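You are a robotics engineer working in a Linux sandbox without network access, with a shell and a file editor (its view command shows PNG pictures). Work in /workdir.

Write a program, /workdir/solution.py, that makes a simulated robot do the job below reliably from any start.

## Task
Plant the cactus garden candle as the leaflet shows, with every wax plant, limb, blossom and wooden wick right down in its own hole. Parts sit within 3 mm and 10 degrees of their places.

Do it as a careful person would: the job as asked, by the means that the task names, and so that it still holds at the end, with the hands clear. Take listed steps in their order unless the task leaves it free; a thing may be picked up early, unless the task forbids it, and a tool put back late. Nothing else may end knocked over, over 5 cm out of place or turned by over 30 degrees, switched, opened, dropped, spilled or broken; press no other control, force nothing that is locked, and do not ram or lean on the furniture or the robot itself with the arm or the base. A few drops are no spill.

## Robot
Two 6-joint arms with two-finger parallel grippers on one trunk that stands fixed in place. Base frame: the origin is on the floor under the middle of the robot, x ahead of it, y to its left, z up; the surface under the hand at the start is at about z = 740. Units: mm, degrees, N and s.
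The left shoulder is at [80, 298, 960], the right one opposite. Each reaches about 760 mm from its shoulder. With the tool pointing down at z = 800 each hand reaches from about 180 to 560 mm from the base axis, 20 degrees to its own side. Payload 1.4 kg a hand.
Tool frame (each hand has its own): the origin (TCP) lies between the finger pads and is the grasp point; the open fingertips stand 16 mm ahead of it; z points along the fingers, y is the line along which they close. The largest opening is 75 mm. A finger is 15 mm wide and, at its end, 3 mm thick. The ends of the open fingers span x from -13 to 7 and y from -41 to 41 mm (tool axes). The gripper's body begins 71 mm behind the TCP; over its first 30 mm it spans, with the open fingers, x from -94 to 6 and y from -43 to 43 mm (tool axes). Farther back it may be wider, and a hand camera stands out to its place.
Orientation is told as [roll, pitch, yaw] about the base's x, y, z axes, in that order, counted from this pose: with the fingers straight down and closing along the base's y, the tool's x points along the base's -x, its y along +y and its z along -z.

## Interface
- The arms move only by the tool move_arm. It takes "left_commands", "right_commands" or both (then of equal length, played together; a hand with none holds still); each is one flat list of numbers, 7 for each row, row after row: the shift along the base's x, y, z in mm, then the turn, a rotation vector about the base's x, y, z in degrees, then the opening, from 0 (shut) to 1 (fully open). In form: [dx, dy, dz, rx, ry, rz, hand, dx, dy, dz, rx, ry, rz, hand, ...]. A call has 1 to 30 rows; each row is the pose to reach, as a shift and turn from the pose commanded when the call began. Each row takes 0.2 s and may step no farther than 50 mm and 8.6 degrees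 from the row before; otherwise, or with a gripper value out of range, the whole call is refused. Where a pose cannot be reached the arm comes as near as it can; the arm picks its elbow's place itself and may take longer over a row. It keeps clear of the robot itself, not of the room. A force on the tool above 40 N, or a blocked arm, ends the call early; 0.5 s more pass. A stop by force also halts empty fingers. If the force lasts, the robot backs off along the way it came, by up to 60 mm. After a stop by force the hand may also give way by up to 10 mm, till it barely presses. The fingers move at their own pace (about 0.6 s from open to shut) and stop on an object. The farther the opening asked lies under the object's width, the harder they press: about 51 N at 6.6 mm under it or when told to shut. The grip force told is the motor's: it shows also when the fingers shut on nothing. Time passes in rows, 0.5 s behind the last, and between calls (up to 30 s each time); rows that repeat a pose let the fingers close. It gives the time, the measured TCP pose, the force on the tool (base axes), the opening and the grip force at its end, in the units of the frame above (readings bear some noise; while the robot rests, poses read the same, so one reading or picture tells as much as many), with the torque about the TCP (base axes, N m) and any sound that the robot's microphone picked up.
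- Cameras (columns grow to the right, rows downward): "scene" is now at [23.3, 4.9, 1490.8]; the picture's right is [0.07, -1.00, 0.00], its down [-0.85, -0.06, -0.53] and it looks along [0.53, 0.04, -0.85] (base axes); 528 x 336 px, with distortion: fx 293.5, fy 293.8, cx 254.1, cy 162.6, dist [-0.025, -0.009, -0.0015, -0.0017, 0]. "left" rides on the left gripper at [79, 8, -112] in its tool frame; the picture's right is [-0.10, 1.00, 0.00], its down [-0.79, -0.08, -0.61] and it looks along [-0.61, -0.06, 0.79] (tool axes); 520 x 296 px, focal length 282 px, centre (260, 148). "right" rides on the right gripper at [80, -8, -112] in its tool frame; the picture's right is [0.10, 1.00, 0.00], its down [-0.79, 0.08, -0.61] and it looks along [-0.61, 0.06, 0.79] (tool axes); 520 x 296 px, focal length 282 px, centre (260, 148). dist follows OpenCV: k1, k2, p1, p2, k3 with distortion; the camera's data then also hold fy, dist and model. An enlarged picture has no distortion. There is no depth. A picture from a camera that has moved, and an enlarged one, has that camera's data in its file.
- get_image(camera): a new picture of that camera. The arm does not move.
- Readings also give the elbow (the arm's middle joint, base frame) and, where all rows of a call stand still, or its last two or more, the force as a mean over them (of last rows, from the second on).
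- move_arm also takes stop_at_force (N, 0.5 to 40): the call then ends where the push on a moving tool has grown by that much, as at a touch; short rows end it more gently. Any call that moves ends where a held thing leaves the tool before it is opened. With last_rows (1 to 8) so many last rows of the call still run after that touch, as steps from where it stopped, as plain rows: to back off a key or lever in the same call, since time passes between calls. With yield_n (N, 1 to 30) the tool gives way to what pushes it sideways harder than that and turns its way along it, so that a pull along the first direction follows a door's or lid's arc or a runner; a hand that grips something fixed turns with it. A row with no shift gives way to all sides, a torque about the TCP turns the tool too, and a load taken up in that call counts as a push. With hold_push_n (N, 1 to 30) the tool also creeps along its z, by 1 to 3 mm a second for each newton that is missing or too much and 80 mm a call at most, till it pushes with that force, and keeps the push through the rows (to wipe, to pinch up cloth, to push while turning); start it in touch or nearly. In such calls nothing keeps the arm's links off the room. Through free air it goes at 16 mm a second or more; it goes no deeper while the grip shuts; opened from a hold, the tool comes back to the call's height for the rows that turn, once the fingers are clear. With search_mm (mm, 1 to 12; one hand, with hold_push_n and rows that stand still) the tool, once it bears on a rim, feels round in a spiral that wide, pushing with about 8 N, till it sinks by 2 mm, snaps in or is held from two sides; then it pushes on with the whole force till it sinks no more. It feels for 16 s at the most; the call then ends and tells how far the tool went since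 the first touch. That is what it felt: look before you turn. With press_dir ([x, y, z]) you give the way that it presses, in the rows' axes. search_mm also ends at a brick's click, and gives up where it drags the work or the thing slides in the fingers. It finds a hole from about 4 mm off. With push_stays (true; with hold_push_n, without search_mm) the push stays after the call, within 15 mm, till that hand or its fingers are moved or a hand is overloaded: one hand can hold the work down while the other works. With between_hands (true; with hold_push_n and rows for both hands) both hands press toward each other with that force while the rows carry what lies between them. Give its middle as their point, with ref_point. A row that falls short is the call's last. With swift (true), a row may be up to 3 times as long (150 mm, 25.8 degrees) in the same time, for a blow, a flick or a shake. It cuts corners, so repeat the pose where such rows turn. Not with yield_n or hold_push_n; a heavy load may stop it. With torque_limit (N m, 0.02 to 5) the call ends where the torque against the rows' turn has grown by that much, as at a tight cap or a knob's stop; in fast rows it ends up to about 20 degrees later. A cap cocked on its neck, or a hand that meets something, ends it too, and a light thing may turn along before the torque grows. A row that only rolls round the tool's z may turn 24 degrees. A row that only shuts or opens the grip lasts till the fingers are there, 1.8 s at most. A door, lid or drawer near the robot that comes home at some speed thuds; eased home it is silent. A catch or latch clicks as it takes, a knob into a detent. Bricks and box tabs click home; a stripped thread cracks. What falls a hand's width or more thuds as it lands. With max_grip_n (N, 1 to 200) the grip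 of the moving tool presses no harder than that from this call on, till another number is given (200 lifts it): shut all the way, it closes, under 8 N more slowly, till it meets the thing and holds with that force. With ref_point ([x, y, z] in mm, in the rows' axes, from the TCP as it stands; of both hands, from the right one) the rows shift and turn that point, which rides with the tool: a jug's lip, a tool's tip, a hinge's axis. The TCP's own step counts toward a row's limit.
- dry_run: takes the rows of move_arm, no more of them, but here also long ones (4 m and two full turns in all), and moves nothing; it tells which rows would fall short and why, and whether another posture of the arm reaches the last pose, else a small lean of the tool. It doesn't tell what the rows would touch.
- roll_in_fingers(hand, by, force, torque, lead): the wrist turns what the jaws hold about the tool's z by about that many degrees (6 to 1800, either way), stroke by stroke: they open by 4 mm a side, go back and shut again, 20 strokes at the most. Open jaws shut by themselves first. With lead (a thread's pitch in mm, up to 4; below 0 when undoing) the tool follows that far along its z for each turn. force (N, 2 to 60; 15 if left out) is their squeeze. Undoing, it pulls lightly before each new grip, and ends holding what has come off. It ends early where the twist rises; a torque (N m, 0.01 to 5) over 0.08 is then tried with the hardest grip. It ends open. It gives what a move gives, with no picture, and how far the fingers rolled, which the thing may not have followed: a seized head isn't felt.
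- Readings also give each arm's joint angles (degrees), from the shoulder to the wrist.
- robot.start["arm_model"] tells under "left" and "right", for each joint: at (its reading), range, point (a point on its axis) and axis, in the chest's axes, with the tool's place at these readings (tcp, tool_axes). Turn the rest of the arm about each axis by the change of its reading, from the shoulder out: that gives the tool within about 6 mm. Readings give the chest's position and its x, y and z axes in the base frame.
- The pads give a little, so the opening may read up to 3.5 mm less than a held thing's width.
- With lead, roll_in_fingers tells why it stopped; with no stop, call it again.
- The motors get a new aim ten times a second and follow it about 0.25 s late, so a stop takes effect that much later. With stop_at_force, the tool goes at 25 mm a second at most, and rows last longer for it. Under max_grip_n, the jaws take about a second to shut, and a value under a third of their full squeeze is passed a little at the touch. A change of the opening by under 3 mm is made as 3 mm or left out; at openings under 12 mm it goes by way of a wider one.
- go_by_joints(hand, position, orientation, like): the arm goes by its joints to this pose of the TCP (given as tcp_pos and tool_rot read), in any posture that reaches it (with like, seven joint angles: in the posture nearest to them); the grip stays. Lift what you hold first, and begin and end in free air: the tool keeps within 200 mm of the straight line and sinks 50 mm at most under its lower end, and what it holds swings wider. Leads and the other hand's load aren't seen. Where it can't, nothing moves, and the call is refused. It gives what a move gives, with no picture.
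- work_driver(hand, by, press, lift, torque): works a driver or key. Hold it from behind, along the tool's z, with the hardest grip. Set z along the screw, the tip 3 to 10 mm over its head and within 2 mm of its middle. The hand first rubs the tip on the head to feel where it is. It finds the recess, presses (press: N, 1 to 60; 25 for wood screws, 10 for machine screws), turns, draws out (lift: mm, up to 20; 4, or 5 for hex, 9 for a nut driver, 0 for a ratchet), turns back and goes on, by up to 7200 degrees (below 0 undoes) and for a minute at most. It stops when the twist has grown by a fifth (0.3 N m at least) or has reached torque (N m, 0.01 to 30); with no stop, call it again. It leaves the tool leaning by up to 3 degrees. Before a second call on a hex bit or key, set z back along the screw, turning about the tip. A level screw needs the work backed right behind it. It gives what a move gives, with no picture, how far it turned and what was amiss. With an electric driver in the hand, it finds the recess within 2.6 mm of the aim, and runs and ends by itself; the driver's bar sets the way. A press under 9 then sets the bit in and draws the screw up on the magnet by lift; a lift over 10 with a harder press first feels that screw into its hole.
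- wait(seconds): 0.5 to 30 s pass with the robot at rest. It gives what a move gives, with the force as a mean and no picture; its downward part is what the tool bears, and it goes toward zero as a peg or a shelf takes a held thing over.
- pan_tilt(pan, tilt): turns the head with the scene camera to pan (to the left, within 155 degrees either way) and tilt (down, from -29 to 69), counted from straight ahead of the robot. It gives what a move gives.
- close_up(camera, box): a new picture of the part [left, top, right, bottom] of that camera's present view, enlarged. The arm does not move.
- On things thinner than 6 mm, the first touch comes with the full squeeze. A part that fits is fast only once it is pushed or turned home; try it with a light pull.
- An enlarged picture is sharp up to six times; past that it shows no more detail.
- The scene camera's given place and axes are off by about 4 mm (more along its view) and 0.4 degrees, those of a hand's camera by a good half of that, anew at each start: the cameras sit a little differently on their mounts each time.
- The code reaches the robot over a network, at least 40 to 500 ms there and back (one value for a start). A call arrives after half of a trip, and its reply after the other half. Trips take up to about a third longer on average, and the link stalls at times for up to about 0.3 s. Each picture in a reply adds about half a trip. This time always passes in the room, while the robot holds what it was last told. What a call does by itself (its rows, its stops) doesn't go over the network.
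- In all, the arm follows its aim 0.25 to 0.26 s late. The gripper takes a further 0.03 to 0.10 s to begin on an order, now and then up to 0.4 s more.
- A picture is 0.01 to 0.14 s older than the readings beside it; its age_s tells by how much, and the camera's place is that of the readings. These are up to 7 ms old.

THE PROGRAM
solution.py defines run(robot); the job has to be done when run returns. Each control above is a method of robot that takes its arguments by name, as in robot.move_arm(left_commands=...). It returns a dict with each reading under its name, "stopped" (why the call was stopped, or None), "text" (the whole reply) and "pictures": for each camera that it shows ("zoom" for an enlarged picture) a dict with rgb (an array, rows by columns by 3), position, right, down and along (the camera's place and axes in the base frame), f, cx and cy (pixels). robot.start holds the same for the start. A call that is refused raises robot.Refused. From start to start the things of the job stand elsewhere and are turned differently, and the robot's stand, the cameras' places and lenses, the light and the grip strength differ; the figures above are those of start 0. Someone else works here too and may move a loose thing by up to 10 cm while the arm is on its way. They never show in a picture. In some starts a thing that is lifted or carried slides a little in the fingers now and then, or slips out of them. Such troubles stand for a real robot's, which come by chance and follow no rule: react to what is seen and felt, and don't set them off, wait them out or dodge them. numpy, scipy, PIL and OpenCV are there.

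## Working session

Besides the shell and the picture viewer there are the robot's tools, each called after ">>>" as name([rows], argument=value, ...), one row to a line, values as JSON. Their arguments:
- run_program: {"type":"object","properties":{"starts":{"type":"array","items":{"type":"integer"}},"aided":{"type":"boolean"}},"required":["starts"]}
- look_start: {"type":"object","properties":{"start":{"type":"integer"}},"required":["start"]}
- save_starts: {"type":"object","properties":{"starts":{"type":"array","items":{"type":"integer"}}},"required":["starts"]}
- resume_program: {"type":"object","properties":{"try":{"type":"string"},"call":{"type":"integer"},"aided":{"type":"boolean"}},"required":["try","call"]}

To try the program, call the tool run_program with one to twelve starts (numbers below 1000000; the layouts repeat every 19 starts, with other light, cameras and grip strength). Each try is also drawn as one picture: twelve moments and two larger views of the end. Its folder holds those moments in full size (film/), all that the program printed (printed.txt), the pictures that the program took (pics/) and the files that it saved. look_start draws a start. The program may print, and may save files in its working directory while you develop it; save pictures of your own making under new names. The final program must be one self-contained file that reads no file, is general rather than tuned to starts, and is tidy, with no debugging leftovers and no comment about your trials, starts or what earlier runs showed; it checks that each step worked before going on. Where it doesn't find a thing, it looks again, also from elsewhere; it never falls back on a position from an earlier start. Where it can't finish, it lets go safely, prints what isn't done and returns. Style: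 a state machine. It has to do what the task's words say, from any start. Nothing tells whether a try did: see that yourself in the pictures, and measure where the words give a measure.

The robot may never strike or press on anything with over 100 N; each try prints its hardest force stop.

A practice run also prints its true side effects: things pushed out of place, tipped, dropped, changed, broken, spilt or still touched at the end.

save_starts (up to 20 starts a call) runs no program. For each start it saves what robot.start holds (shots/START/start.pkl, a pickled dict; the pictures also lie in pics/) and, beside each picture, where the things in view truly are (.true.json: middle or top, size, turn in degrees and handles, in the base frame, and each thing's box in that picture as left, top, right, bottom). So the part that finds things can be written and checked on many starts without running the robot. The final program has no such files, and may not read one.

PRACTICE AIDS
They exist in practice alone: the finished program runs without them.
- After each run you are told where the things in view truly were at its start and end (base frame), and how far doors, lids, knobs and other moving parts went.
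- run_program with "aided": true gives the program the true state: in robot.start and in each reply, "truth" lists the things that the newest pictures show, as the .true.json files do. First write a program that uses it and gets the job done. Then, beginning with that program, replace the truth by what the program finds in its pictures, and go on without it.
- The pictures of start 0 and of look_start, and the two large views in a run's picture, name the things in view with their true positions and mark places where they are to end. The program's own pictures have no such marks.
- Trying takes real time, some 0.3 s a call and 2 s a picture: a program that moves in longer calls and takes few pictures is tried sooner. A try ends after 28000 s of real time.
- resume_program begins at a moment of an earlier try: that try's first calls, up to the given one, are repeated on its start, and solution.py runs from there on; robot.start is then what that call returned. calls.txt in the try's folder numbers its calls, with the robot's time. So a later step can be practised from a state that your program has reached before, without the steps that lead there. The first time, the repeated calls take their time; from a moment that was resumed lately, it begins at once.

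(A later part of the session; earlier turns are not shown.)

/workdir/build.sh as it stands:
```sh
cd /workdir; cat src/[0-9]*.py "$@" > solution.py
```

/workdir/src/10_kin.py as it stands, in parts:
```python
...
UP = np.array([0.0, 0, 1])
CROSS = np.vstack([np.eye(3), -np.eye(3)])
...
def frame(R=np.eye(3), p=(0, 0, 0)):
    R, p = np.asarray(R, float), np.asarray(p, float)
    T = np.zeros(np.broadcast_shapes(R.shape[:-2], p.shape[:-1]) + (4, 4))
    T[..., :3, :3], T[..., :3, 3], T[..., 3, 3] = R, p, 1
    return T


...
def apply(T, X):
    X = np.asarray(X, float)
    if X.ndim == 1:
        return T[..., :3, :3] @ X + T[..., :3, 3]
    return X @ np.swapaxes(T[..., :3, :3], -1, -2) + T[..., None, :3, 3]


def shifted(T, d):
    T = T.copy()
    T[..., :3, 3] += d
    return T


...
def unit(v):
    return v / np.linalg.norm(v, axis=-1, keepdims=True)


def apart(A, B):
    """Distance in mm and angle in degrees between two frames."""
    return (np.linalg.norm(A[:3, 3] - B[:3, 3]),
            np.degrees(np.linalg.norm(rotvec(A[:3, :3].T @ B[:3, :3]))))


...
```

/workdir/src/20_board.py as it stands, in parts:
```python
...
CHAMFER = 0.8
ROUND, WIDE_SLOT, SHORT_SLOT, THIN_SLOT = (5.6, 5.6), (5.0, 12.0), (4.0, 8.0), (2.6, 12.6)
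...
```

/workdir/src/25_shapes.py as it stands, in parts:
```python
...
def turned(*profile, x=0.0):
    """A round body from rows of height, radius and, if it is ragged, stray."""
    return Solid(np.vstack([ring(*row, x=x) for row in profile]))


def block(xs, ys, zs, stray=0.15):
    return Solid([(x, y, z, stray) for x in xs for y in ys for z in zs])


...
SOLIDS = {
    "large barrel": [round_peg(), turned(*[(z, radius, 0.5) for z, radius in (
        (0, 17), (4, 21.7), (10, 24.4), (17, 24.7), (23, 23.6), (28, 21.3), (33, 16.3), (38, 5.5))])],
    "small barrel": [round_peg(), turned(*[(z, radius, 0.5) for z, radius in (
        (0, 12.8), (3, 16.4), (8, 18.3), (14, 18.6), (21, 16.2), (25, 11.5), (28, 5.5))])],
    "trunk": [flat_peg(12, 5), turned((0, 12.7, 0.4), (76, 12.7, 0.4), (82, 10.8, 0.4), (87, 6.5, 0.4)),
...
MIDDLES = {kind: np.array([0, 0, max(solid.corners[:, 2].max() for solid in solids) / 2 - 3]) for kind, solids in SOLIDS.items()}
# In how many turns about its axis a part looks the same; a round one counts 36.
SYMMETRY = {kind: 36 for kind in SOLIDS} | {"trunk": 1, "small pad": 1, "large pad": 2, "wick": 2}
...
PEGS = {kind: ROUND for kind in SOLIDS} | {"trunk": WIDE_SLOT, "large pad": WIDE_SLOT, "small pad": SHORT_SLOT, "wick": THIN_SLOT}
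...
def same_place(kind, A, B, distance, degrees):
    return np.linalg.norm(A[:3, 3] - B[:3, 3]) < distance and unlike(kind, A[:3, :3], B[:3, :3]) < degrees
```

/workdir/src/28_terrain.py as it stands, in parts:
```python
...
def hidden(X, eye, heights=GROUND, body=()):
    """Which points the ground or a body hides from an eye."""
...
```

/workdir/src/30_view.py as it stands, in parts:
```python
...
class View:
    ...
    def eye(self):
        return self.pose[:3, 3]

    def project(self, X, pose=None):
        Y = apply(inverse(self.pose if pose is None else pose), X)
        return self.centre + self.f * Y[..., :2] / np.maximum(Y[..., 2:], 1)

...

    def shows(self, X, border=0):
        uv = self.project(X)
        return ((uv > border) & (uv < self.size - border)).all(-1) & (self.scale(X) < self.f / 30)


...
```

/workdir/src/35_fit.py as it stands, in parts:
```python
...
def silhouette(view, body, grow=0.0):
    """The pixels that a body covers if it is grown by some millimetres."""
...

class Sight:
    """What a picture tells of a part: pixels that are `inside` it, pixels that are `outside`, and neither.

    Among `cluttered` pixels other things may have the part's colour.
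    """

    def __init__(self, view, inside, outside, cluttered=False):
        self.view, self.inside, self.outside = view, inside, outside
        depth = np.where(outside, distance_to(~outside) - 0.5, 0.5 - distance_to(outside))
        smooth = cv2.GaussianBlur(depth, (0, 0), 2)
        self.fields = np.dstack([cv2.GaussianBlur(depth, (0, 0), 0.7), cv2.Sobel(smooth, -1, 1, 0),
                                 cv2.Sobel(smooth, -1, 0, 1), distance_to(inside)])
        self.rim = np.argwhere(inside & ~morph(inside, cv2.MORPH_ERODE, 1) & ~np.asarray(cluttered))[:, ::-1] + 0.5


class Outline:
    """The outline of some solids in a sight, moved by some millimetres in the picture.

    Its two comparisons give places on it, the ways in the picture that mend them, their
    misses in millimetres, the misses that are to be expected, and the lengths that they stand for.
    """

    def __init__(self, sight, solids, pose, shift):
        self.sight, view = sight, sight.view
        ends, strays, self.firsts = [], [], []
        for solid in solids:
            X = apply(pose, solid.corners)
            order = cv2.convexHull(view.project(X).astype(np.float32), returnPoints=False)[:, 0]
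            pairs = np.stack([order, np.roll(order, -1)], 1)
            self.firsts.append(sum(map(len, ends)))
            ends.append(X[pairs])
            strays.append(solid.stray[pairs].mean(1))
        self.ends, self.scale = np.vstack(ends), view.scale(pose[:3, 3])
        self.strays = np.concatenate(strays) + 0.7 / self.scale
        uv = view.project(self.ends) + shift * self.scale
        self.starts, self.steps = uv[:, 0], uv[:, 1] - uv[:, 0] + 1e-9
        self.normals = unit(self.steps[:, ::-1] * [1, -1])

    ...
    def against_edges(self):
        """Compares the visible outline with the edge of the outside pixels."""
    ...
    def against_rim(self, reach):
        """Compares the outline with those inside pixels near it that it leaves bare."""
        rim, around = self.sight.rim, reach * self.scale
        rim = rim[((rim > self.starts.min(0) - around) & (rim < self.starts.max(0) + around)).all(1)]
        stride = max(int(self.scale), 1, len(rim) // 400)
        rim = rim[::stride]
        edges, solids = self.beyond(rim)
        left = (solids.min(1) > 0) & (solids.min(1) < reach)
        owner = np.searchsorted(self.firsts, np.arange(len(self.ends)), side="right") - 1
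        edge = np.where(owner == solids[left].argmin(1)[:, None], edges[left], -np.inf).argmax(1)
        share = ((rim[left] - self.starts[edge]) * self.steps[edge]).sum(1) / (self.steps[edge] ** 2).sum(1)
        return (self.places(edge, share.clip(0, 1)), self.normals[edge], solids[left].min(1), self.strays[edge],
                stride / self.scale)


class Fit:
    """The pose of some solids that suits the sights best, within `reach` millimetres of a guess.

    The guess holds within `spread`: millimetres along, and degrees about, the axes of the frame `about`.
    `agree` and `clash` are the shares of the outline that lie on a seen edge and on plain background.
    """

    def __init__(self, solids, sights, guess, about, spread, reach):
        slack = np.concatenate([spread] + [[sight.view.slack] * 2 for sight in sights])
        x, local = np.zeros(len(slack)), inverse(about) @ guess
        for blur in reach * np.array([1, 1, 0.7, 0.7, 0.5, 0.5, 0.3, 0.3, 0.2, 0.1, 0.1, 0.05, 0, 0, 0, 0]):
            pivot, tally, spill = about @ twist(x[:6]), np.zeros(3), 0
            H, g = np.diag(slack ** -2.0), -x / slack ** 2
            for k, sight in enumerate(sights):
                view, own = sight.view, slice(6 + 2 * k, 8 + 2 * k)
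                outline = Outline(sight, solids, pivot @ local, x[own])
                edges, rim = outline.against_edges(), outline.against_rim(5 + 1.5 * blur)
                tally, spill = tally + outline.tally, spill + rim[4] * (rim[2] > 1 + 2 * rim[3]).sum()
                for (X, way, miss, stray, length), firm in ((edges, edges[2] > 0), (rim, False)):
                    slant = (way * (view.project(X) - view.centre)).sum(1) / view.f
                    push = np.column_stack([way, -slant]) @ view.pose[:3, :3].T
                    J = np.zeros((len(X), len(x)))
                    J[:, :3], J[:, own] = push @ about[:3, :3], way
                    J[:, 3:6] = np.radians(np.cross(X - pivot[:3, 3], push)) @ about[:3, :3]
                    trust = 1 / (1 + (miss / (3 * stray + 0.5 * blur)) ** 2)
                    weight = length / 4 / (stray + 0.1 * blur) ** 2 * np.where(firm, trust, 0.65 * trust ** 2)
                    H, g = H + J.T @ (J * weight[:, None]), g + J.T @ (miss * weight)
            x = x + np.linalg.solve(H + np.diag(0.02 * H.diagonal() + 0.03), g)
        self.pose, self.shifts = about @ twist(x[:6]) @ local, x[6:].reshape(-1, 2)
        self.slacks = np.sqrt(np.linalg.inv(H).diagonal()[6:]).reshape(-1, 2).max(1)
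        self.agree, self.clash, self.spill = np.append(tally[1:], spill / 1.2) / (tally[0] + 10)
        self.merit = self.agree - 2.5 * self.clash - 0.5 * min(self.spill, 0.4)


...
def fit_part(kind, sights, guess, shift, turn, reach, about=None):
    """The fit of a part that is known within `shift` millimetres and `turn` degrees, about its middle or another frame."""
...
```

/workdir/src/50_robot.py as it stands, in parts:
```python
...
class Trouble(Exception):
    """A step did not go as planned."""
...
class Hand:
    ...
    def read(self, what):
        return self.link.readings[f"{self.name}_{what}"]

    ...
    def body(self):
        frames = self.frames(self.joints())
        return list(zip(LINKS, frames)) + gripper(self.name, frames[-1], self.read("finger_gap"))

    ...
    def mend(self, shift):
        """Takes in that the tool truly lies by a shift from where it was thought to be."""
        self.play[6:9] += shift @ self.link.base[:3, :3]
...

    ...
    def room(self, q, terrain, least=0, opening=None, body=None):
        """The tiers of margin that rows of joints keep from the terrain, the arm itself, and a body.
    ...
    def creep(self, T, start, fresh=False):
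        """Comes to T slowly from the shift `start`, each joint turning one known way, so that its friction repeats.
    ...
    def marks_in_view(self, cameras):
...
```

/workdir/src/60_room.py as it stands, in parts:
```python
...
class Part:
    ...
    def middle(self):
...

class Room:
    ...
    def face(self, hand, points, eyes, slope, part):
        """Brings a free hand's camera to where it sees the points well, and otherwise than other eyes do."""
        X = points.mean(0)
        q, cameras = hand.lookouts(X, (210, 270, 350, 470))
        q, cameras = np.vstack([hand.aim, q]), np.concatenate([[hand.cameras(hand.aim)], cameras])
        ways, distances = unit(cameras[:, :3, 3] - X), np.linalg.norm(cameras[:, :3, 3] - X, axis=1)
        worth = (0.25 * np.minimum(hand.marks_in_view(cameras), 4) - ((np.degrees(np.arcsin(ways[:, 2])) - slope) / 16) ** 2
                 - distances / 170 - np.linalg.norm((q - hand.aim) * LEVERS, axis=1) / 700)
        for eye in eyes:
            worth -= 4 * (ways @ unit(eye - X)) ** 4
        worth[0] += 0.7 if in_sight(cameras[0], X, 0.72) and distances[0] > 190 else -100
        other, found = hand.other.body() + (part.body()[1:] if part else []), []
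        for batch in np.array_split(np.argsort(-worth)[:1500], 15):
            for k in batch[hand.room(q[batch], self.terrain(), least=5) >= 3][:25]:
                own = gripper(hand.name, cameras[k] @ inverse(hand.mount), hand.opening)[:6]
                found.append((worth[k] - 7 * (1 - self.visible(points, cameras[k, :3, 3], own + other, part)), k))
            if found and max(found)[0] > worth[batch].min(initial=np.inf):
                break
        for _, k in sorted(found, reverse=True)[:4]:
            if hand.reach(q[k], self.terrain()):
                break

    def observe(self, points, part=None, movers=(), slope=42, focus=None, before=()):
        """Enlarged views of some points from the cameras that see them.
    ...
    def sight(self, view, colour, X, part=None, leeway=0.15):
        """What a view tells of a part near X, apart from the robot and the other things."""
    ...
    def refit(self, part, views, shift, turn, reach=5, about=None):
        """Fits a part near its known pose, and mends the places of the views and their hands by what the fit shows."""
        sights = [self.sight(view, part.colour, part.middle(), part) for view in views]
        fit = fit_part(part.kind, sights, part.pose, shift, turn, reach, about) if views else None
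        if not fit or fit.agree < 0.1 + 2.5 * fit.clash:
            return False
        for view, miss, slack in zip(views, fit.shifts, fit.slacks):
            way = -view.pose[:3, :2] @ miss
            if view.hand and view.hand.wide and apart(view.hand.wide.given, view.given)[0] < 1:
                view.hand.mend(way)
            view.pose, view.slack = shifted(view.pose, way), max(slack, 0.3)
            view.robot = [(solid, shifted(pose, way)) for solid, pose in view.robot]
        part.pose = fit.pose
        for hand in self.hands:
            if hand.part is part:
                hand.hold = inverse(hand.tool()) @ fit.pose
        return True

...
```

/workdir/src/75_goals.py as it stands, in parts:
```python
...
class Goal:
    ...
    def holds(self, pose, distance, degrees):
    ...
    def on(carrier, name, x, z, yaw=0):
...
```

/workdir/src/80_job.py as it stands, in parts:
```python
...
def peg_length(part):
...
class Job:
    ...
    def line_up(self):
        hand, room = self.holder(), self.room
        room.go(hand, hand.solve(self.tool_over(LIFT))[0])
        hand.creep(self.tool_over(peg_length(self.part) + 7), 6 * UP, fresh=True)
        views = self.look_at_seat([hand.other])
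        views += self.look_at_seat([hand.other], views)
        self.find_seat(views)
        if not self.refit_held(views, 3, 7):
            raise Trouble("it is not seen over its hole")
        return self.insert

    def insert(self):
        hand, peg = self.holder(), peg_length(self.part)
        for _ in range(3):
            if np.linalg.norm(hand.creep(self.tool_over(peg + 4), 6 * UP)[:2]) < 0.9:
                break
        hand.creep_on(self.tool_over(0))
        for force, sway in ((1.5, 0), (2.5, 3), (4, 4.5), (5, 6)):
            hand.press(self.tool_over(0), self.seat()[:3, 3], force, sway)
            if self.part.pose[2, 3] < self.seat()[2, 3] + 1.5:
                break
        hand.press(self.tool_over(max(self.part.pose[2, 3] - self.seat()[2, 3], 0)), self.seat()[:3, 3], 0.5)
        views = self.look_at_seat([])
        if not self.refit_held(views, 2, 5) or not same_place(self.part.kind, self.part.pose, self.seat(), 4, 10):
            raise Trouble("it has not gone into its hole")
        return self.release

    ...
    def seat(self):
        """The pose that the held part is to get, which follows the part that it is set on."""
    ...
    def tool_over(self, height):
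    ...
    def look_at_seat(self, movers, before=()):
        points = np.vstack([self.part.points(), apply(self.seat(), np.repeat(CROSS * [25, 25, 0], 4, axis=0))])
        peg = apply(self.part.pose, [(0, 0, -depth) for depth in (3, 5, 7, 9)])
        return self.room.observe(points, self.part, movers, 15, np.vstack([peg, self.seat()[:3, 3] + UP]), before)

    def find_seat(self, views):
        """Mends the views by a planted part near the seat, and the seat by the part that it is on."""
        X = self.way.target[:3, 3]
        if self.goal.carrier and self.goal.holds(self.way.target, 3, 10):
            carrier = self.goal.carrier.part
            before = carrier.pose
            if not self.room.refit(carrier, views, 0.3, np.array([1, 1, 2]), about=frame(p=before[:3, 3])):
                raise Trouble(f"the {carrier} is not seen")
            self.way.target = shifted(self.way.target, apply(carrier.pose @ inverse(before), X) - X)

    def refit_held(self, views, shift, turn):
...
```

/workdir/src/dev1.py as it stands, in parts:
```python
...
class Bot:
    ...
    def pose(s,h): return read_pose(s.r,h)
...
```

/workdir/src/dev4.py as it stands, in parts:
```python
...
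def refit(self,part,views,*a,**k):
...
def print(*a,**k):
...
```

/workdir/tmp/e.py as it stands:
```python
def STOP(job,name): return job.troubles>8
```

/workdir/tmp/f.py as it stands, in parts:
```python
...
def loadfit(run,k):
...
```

View /workdir/tmp/o.png

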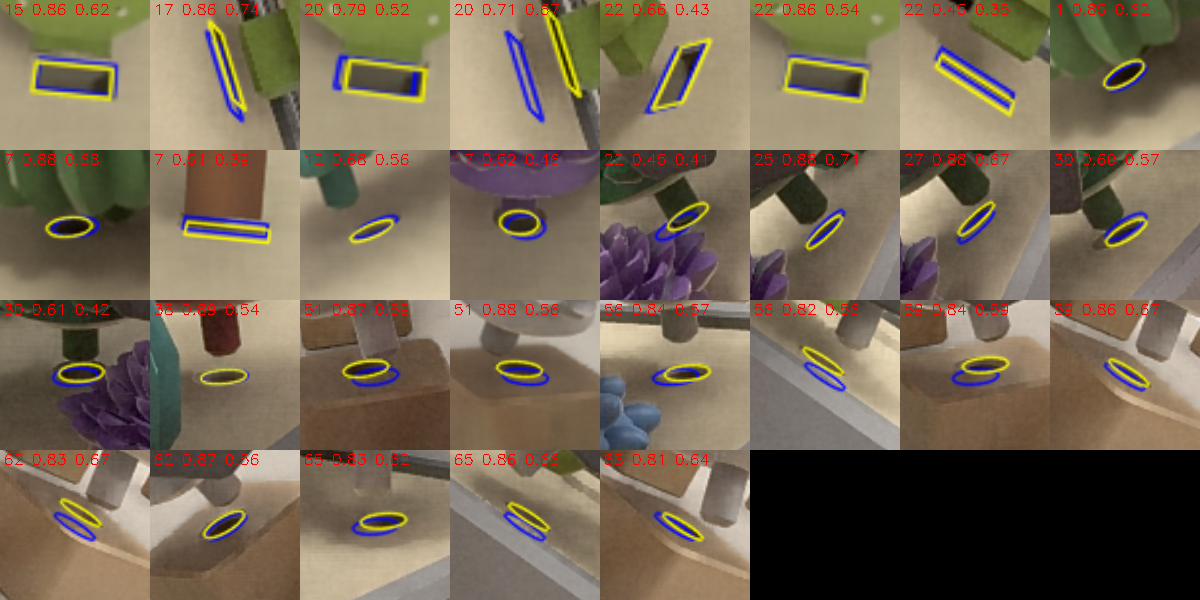

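```bash
cd /workdir && python - <<'EOF'
import re
def sub(f,a,b):
    s=open(f).read(); assert s.count(a)==1,(f,a,s.count(a)); open(f,'w').write(s.replace(a,b))
f='src/35_fit.py'
sub(f,'''class Sight:
    """What a picture tells of a part: pixels that are `inside` it, pixels that are `outside`, and neither.

    Among `cluttered` pixels other things may have the part's colour.
    """

    def __init__(self, view, inside, outside, cluttered=False):
        self.view, self.inside, self.outside = view, inside, outside
''','''def slopes_of(image, blur):
    image = cv2.GaussianBlur(image.astype(np.float32), (0, 0), blur)
    return (cv2.Sobel(image, -1, 1, 0) + 1j * cv2.Sobel(image, -1, 0, 1)) / 8


def slide(view, solid, pose, covered, dark):
    """The shift in the picture, in mm, that lays the bare outline of a small solid on edges, or None if that is in doubt."""
    scale = view.scale(pose[:3, 3])
    blur, pad = max(0.2 * scale, 0.8), int(6 * scale)
    normals = slopes_of(silhouette(view, [(solid, pose)]), blur)
    rim = np.abs(normals) > 0.8 * np.abs(normals).max()
    if (rim & ~covered).sum() <= 0.4 * rim.sum():
        return None
    field, normals = scale * slopes_of(np.log(view.rgb + 12.0), blur), np.exp(1j * np.angle(normals))
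    field, normals, grain = (-field.mean(2), normals, 0.06) if dark else ((field ** 2).mean(2), normals ** 2, 0.01)
    field = np.pad(field / (np.abs(field) + grain), pad)
    scores = np.mean([(field[row:row + 2 * pad + 1, col:col + 2 * pad + 1] / normals[row, col]).real
                      for row, col in np.argwhere(rim & ~covered)], axis=0).ravel()
    shifts = np.mgrid[-pad:pad + 1, -pad:pad + 1].reshape(2, -1).T[:, ::-1] / scale
    scores -= 0.003 * (shifts ** 2).sum(1)
    best = shifts[scores.argmax()]
    rival = scores[np.linalg.norm(shifts - best, axis=1) > 2.2].max()
    return best if scores.max() > max(rival + 0.08, 0.65 if dark else 0.25) else None


def find_hole(view, size, seat, covered):
    """The shift in the picture from where a hole was expected to where it is, or None."""
    sine = unit(view.eye - seat[:3, 3])[2]
    a, b = np.array(size) / 2 + np.interp(sine, (0.35, 0.6), (CHAMFER, 0.2))
    mouth = turned((-0.3, a), (-0.1, a)) if a == b else block((-b, b), (-a, a), (-0.3, -0.1))
    return slide(view, mouth, seat, covered, dark=True) if sine > 0.15 else None


def find_peg(view, kind, pose):
    """A sight that tells no more than where a part's peg is, or None."""
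    peg, *rest = SOLIDS[kind]
    if abs(unit(view.eye - pose[:3, 3]) @ pose[:3, 2]) > 0.37 or hidden(apply(pose, [PEG_MIDDLE]), view.eye)[0]:
        return None
    miss = slide(view, peg, pose, silhouette(view, [(solid, pose) for solid in rest] + view.robot, 0.5), dark=False)
    if miss is None:
        return None
    X, nothing = apply(pose, PEG_MIDDLE), np.zeros(view.size[::-1], bool)
    return Sight(view, nothing, nothing, peg=view.project(X) + miss * view.scale(X))


class Sight:
    """What a picture tells of a part: pixels that are `inside` it, pixels that are `outside`, and neither.

    Among `cluttered` pixels other things may have the part's colour. `peg` is the pixel of its peg's middle.
    """

    def __init__(self, view, inside, outside, cluttered=False, peg=None):
        self.view, self.inside, self.outside, self.peg = view, inside, outside, peg
''')
sub(f,'''    Its two comparisons give''','''    Its comparisons give''')
sub(f,'''        self.sight, view = sight, sight.view
        ends,''','''        self.sight, self.pose, self.shift, view = sight, pose, shift, sight.view
        ends,''')
sub(f,'''                stride / self.scale)

''','''                stride / self.scale)

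    def against_peg(self):
        """Compares the middle of the peg with where it was found."""
        X = apply(self.pose, PEG_MIDDLE)
        miss = (self.sight.peg - self.sight.view.project(X)) / self.scale - self.shift
        self.tally = np.array([15, 15 * (np.linalg.norm(miss) < 1.5), 0])
        return np.array([X, X]), np.eye(2), miss, np.full(2, 0.5), 12.0

''')
sub(f,'''                edges, rim = outline.against_edges(), outline.against_rim(5 + 1.5 * blur)
''','''                edges = outline.against_edges() if sight.peg is None else outline.against_peg()
                rim = outline.against_rim(5 + 1.5 * blur)
''')
sub(f,'''((edges, edges[2] > 0), (rim, False))''','''((edges, (edges[2] > 0) | (sight.peg is not None)), (rim, False))''')
sub('src/25_shapes.py','''# In how many turns''','''PEG_MIDDLE = np.array([0, 0, -5.0])
# In how many turns''')
f='src/60_room.py'
sub(f,'''        worth = (0.25 * np.minimum(hand.marks_in_view(cameras), 4) - ((np.degrees(np.arcsin(ways[:, 2])) - slope) / 16) ** 2
                 - distances''','''        slopes = np.degrees(np.arcsin(ways[:, 2])).clip(1)
        worth = (0.25 * np.minimum(hand.marks_in_view(cameras), 4) - (np.log(slopes / slope) / 0.33) ** 2
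                 - distances''')
sub(f,'''        sights = [self.sight(view, part.colour, part.middle(), part) for view in views]
        fit = fit_part(part.kind, sights, part.pose, shift, turn, reach, about) if views else None
        if not fit or fit.agree < 0.1 + 2.5 * fit.clash:
            return False
        for view, miss, slack in zip(views, fit.shifts, fit.slacks):
            way = -view.pose[:3, :2] @ miss
            if view.hand and view.hand.wide and apart(view.hand.wide.given, view.given)[0] < 1:
                view.hand.mend(way)
            view.pose, view.slack = shifted(view.pose, way), max(slack, 0.3)
            view.robot = [(solid, shifted(pose, way)) for solid, pose in view.robot]
''','''        sights = [part.colour == "white" and find_peg(view, part.kind, part.pose)
                  or self.sight(view, part.colour, part.middle(), part) for view in views]
        fit = fit_part(part.kind, sights, part.pose, shift, turn, reach, about) if views else None
        if not fit or fit.agree < 0.04 + 2.5 * fit.clash + 0.5 * fit.spill:
            return False
        for view, miss, slack in zip(views, fit.shifts, fit.slacks):
            view.mend(miss, slack)
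''')
sub('src/30_view.py','''    def shows(self, X, border=0):''','''    def mend(self, miss, slack):
        """Takes in that things appear some millimetres from where they were expected in the picture."""
        way = -self.pose[:3, :2] @ miss
        if self.hand and self.hand.wide and apart(self.hand.wide.given, self.given)[0] < 1:
            self.hand.mend(way)
        self.pose, self.slack = shifted(self.pose, way), max(slack, 0.3)
        self.robot = [(solid, shifted(pose, way)) for solid, pose in self.robot]

    def shows(self, X, border=0):''')
EOF
grep -n "view.robot = self.robot()" src/60_room.py
```

```text
166:            view.robot = self.robot()
```

```bash
cd /workdir && python - <<'EOF'
def sub(f,a,b):
    s=open(f).read(); assert s.count(a)==1,(f,a,s.count(a)); open(f,'w').write(s.replace(a,b))
f='src/80_job.py'
sub(f,'''        hand.creep(self.tool_over(peg_length(self.part) + 7), 6 * UP, fresh=True)
        views = self.look_at_seat([hand.other])
        views += self.look_at_seat([hand.other], views)
        self.find_seat(views)
''','''        hand.creep(self.tool_over(peg_length(self.part) + 9), 6 * UP, fresh=True)
        views = []
        for _ in range(4):
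            views += self.look_at_seat([hand.other], views)
            self.find_seat(views)
            if sum(view.hand is hand.other and view.slack < 1 for view in views) > 1:
                break
''')
sub(f,'''        views = self.look_at_seat([])
        if not self.refit_held(views, 2, 5) or not same_place(self.part.kind, self.part.pose, self.seat(), 4, 10):
            raise Trouble("it has not gone into its hole")
''','''        seen = any(self.refit_held(self.look_at_seat(movers), 2, 5) for movers in ([], [hand.other]))
        if not seen or self.part.pose[2, 3] > self.seat()[2, 3] + 4 or not same_place(self.part.kind, self.part.pose, self.seat(), 7, 15):
            raise Trouble("it has not gone into its hole")
''')
sub(f,'''        return self.room.observe(points, self.part, movers, 15, np.vstack([peg, self.seat()[:3, 3] + UP]), before)
''','''        mouth = apply(self.seat(), 4 * CROSS[[0, 1, 3, 4]] + UP)
        return self.room.observe(points, self.part, movers, 18, np.vstack([peg, mouth]), before)
''')
sub(f,'''        """Mends the views by a planted part near the seat, and the seat by the part that it is on."""
        X = self.way.target[:3, 3]
        if self.goal.carrier and self.goal.holds(self.way.target, 3, 10):
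''','''        """Mends the views by the hole, or the views and the seat by the part that it is on."""
        X = self.way.target[:3, 3]
        if not self.goal.carrier or not self.goal.holds(self.way.target, 3, 10):
            for view in views:
                if view.slack > 0.7:
                    miss = find_hole(view, PEGS[self.part.kind], self.way.target, silhouette(view, self.part.body()))
                    if miss is not None:
                        view.mend(miss, 0.4)
        else:
''')
EOF
cat tmp/p1.py; ls runs/029_start9/cp; tail -30 runs/029_start9/trace.txt | cut -c1-120
```

```text
exec(open('tmp/lib.py').read())
def runof(k): return sorted(glob.glob(f'runs/02[234]_start{k}/state.pkl'))[-1].split('/')[1]
def lean(T): return np.degrees(np.arccos(-T[2,2]))
def goals_for(part,goal):
    P=goal.pose(); return [(P,0.)]+([(P@SPINS[2][1],7.)] if SYMMETRY[part.kind]==2 else [])
def simulate(k,only=None):
    room=stateroom(runof(k)); goals=leaflet_goals(); out=[]
    for goal in goals:
        t=time.process_time(); cands=[p for p in room.parts if str(p)==goal.name and all(g.part is not p for g in goals)]
        if only and not re.search(only,goal.name): part=cands[0]; part.pose=goal.pose(); goal.part=part; continue
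        ways=[(Planner(room,p,goals_for(p,goal)).from_rest(),p) for p in cands]
        way,part=min(ways,key=lambda e:e[0].cost); txt='%.1f '%way.cost
        for n in range(6):
            if way.hand is None: txt+='FAIL'; break
            h=way.hand
            if h.part is None: txt+='%s%.0f/w%.0f'%(h.name[0].upper(),lean(part.pose@way.grasp),way.width)
            if way.target is not None:
                h.part=None; part.pose=way.target; txt+='>%.0f'%lean(part.pose@way.grasp)
                if apart(part.pose,goal.pose())[0]<3:
                    if SYMMETRY[part.kind]==2 and apart(part.pose,goal.pose())[1]>90: txt+=' flipped'
                    break
                txt+=' seat(%d,%d) '%tuple(part.pose[:2,3]); way=Planner(room,part,goals_for(part,goal)).from_rest()
            else:
                h.part=None; o=h.other; o.part=part; o.hold=inverse(way.next_grasp); o.width=way.next_width; part.pose=h.frames(way.meeting)[-1]@inverse(way.grasp)
                txt+=' PASS w%.0f'%o.width; way=Planner(room,part,goals_for(part,goal)).from_hand(o)
        for h in room.hands: h.part=None
        part.pose=goal.pose(); goal.part=part
        out.append(f"{goal.name.split(' ',1)[1] if 'ros' not in goal.name and 'bloss' not in goal.name else goal.name.split()[0]}: {txt} [{time.process_time()-t:.0f}s]")
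    print(k,'; '.join(out),flush=True)
if __name__=='__main__':
    for k in sys.argv[2:]: simulate(int(k),sys.argv[1])
1146.pkl
1160.pkl
1182.pkl
1225.pkl
1238.pkl
1266.pkl
1303.pkl
1330.pkl
1366.pkl
541.pkl
553.pkl
586.pkl
597.pkl
631.pkl
644.pkl
678.pkl
689.pkl
726.pkl
738.pkl
768.pkl
785.pkl
814.pkl
855.pkl
869.pkl
900.pkl
934.pkl
947.pkl
987.pkl
   refit#65 white pale rosette True agree 0.22 clash 0.00 spill 0.00 moved [-0.2 -1.9  2.6] [-6.8 -3.1  2.1] l(2.0)[-0. 
insert @1348 t2195 cpu67 
    r creep [1.2 0.7 2.1] gap  F [0.2, 0.4, 0.2]
    r creep [ 0.9  0.4 -0.3] gap  F [0.7, -0.1, 0.7]
    r creep [-0.5 -0.5 -0.7] gap  F [0.3, -0.4, 0.3]
    press 1.5 0 part at [1.1 0.7 9. ] F [0.5, 0.0, 4.2]
    press 2.5 3 part at [0.9 0.7 8.6] F [-1.2, -0.9, 4.6]
    press 4 4.5 part at [0.6 1.  8.1] F [-1.5, 0.5, 5.5]
    press 5 6 part at [0.7 1.2 8. ] F [-1.3, -1.6, 7.0]
    press 0.5 0 part at [-0.4  1.7  9.7] F [-0.1, -0.4, 1.4]
   refit#66 white pale rosette True agree 0.25 clash 0.00 spill 0.00 moved [-0.   0.6 -0.6] [ 4.2  2.  -0.2] l(2.0)[0.1 
   TROUBLE it has not gone into its hole
recover @1361 t2234 cpu67 
check_hold @1362 t2239 cpu67 
   refit#67 white pale rosette True agree 0.24 clash 0.00 spill 0.00 moved [-1.2 -1.6  0.9] [-1.7  0.6  0.5] l(2.0)[-0. 
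plan_on @1366 t2239 cpu68 
line_up @1366 t2239 cpu68 cost 9.3 lean 20 to [-150. -200.  763.]
    r creep [2.2 0.9 1.6] gap  F [1.3, -0.2, -1.0]
   refit#68 white pale rosette True agree 0.33 clash 0.00 spill 0.00 moved [ 1.1  1.1 -0.5] [-1.2 -0.4 -1.3] l(0.4)[ 0.1
insert @1383 t2269 cpu69 
    r creep [ 0.9 -0.6  1.2] gap  F [0.8, -0.3, 0.2]
    r creep [0.8 0.4 0.1] gap  F [0.1, 0.2, 0.5]
    press 1.5 0 part at [-1.1 -0.5  9.5] F [0.2, -0.3, 5.3]
    press 2.5 3 part at [-1.3 -0.2  9.2] F [1.4, 0.1, 6.2]
    press 4 4.5 part at [-1.3  0.1  9. ] F [4.3, 0.6, 6.5]
    press 5 6 part at [-2.   0.1  8.8] F [3.6, 0.0, 7.6]
    press 0.5 0 part at [-4.  -0.2 10.1] F [2.6, 0.6, 0.9]
   refit#69 white pale rosette True agree 0.36 clash 0.00 spill 0.00 moved [ 0.3 -0.3  0.6] [ 0.2 -0.4 -0.4] l(2.0)[-0.1
   TROUBLE it has not gone into its hole
recover @1395 t2305 cpu70 
```

```bash
cd /workdir && export OMP_NUM_THREADS=1 && sh build.sh src/dev3.py src/dev4.py tmp/e.py && echo /workdir/runs/029_start9/cp/1225.pkl > tmp/resume.txt && cat > tmp/q.py <<'EOF'
exec(open('tmp/f.py').read().split("if __name__")[0])
for k in (56,59,62,65,68,51):
    F,V,r,p=loadfit('029_start9',k); tgt={56:(-34,-114,783)}.get(k,(-150,-200,763))
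    for v in V:
        h=v.hand; v.hand=None
        if v.slack>0.7:
            m=find_hole(v,ROUND,frame(p=tgt),silhouette(v,p.body()))
            if m is not None: v.mend(m,0.4)
    sl=[v.slack for v in V]; pegs=[find_peg(v,p.kind,p.pose) is not None for v in V]; t=time.time()
    ok=r.refit(p,V,*F['args'],**F['kw']); print(k,ok,sl,pegs,'tip',apply(p.pose,[0,0,-9])-tgt,'was',apply(F['after'],[0,0,-9])-tgt,p.pose[:3,2],time.time()-t)
EOF
python tmp/q.py
```

```text
56 True [0.4, 2.0, 0.4] [True, False, True] tip [ 1.4  -1.37  4.37] was [1.49 3.26 4.3 ] [ 0.01 -0.03  1.  ] 0.15686297416687012
59 True [0.4, 2.0, 1.0, 0.4] [False, False, False, True] tip [ 0.61 -1.89  3.73] was [-0.34 -0.12  6.52] [-0.01  0.03  1.  ] 0.26622700691223145
62 True [0.4, 2.0, 1.0, 0.4] [True, False, False, True] tip [-2.53  0.41  3.03] was [ 0.72 -0.15  3.74] [ 0.07 -0.02  1.  ] 0.2340247631072998
65 True [2.0, 2.0, 1.0, 2.0] [False, False, False, True] tip [113.13  86.96  27.81] was [114.01  84.02  26.94] [-0.01  0.03  1.  ] 0.29223132133483887
68 True [0.4, 2.0, 1.0, 0.4] [True, False, False, False] tip [-4.88  1.88  4.34] was [-1.53 -0.03  4.37] [0.07 0.01 1.  ] 0.2948739528656006
51 True [0.4, 0.4, 0.4] [True, False, False] tip [-2.61  0.23  1.53] was [-0.69 -0.86  5.43] [ 0.04 -0.14  0.99] 0.20910429954528809
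```

>>> resume_program(try="029_start9", call=1225)

```text
start 9: the program ran to its end; ended at 3001 s after 612 calls; force stops 0; side effects: none; picture: runs/030_start9/film.png
truly, at the start (base frame, mm): large barrel cactus middle [553.0, 180.0, 777.0], turned -90.0 degrees; tall cactus trunk middle [471.0, 376.0, 762.0], turned -56.0 degrees; small barrel cactus middle [589.0, 263.0, 767.0], turned 167.0 degrees; large cactus pad middle [553.0, -220.0, 785.0], turned 0.0 degrees; cactus arm middle [557.0, -250.0, 769.0], turned 167.0 degrees; cactus arm middle [338.0, -392.0, 769.0], turned -11.0 degrees; small cactus pad middle [458.0, 175.0, 774.0], turned -90.0 degrees; small cactus pad middle [458.0, 250.0, 774.0], turned -90.0 degrees; pink blossom middle [411.0, 339.0, 760.0], turned -137.0 degrees; yellow blossom middle [498.0, -195.0, 760.0], turned 97.0 degrees; orange blossom middle [505.0, -289.0, 760.0], turned -120.0 degrees; purple rosette middle [404.0, -264.0, 763.0], turned -72.0 degrees; green rosette middle [301.0, 10.0, 762.0], turned 122.0 degrees; red rosette middle [315.0, 148.0, 763.0], turned -92.0 degrees; blue rosette middle [339.0, 64.0, 762.0], turned -47.0 degrees; white rosette middle [401.0, -208.0, 762.0], turned -94.0 degrees
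truly, at the end (base frame, mm): large barrel cactus middle [540.0, 78.0, 797.0], turned -47.0 degrees; tall cactus trunk middle [543.0, -15.0, 822.0], turned -89.0 degrees; small barrel cactus middle [481.0, 0.0, 792.0], turned 150.0 degrees; large cactus pad middle [543.0, -114.0, 805.0], turned -87.0 degrees; cactus arm middle [543.0, 17.0, 836.0], turned 119.0 degrees; cactus arm middle [544.0, -47.0, 848.0], turned 48.0 degrees; small cactus pad middle [545.0, -132.0, 847.0], turned -86.0 degrees; small cactus pad middle [543.0, -96.0, 847.0], turned 95.0 degrees; pink blossom middle [540.0, 78.0, 823.0], turned -165.0 degrees; yellow blossom middle [543.0, -15.0, 872.0], turned 125.0 degrees; orange blossom middle [481.0, 0.0, 813.0], turned -112.0 degrees; purple rosette middle [480.0, 92.0, 788.0], turned -34.0 degrees; green rosette middle [479.0, 48.0, 787.0], turned 103.0 degrees; red rosette middle [479.0, -48.0, 788.0], turned -58.0 degrees; blue rosette middle [479.0, -90.0, 787.0], turned -73.0 degrees; white rosette middle [479.0, -134.0, 787.0], turned 178.0 degrees
white pale rosette insert it has not gone into its hole @ 1323
white pale rosette insert it has not gone into its hole @ 1355
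orange blossom insert the right arm does not reach there @ 1768
orange blossom insert it has not gone into its hole @ 1795
planted 18 missing [] real 1823 cpu 43
```

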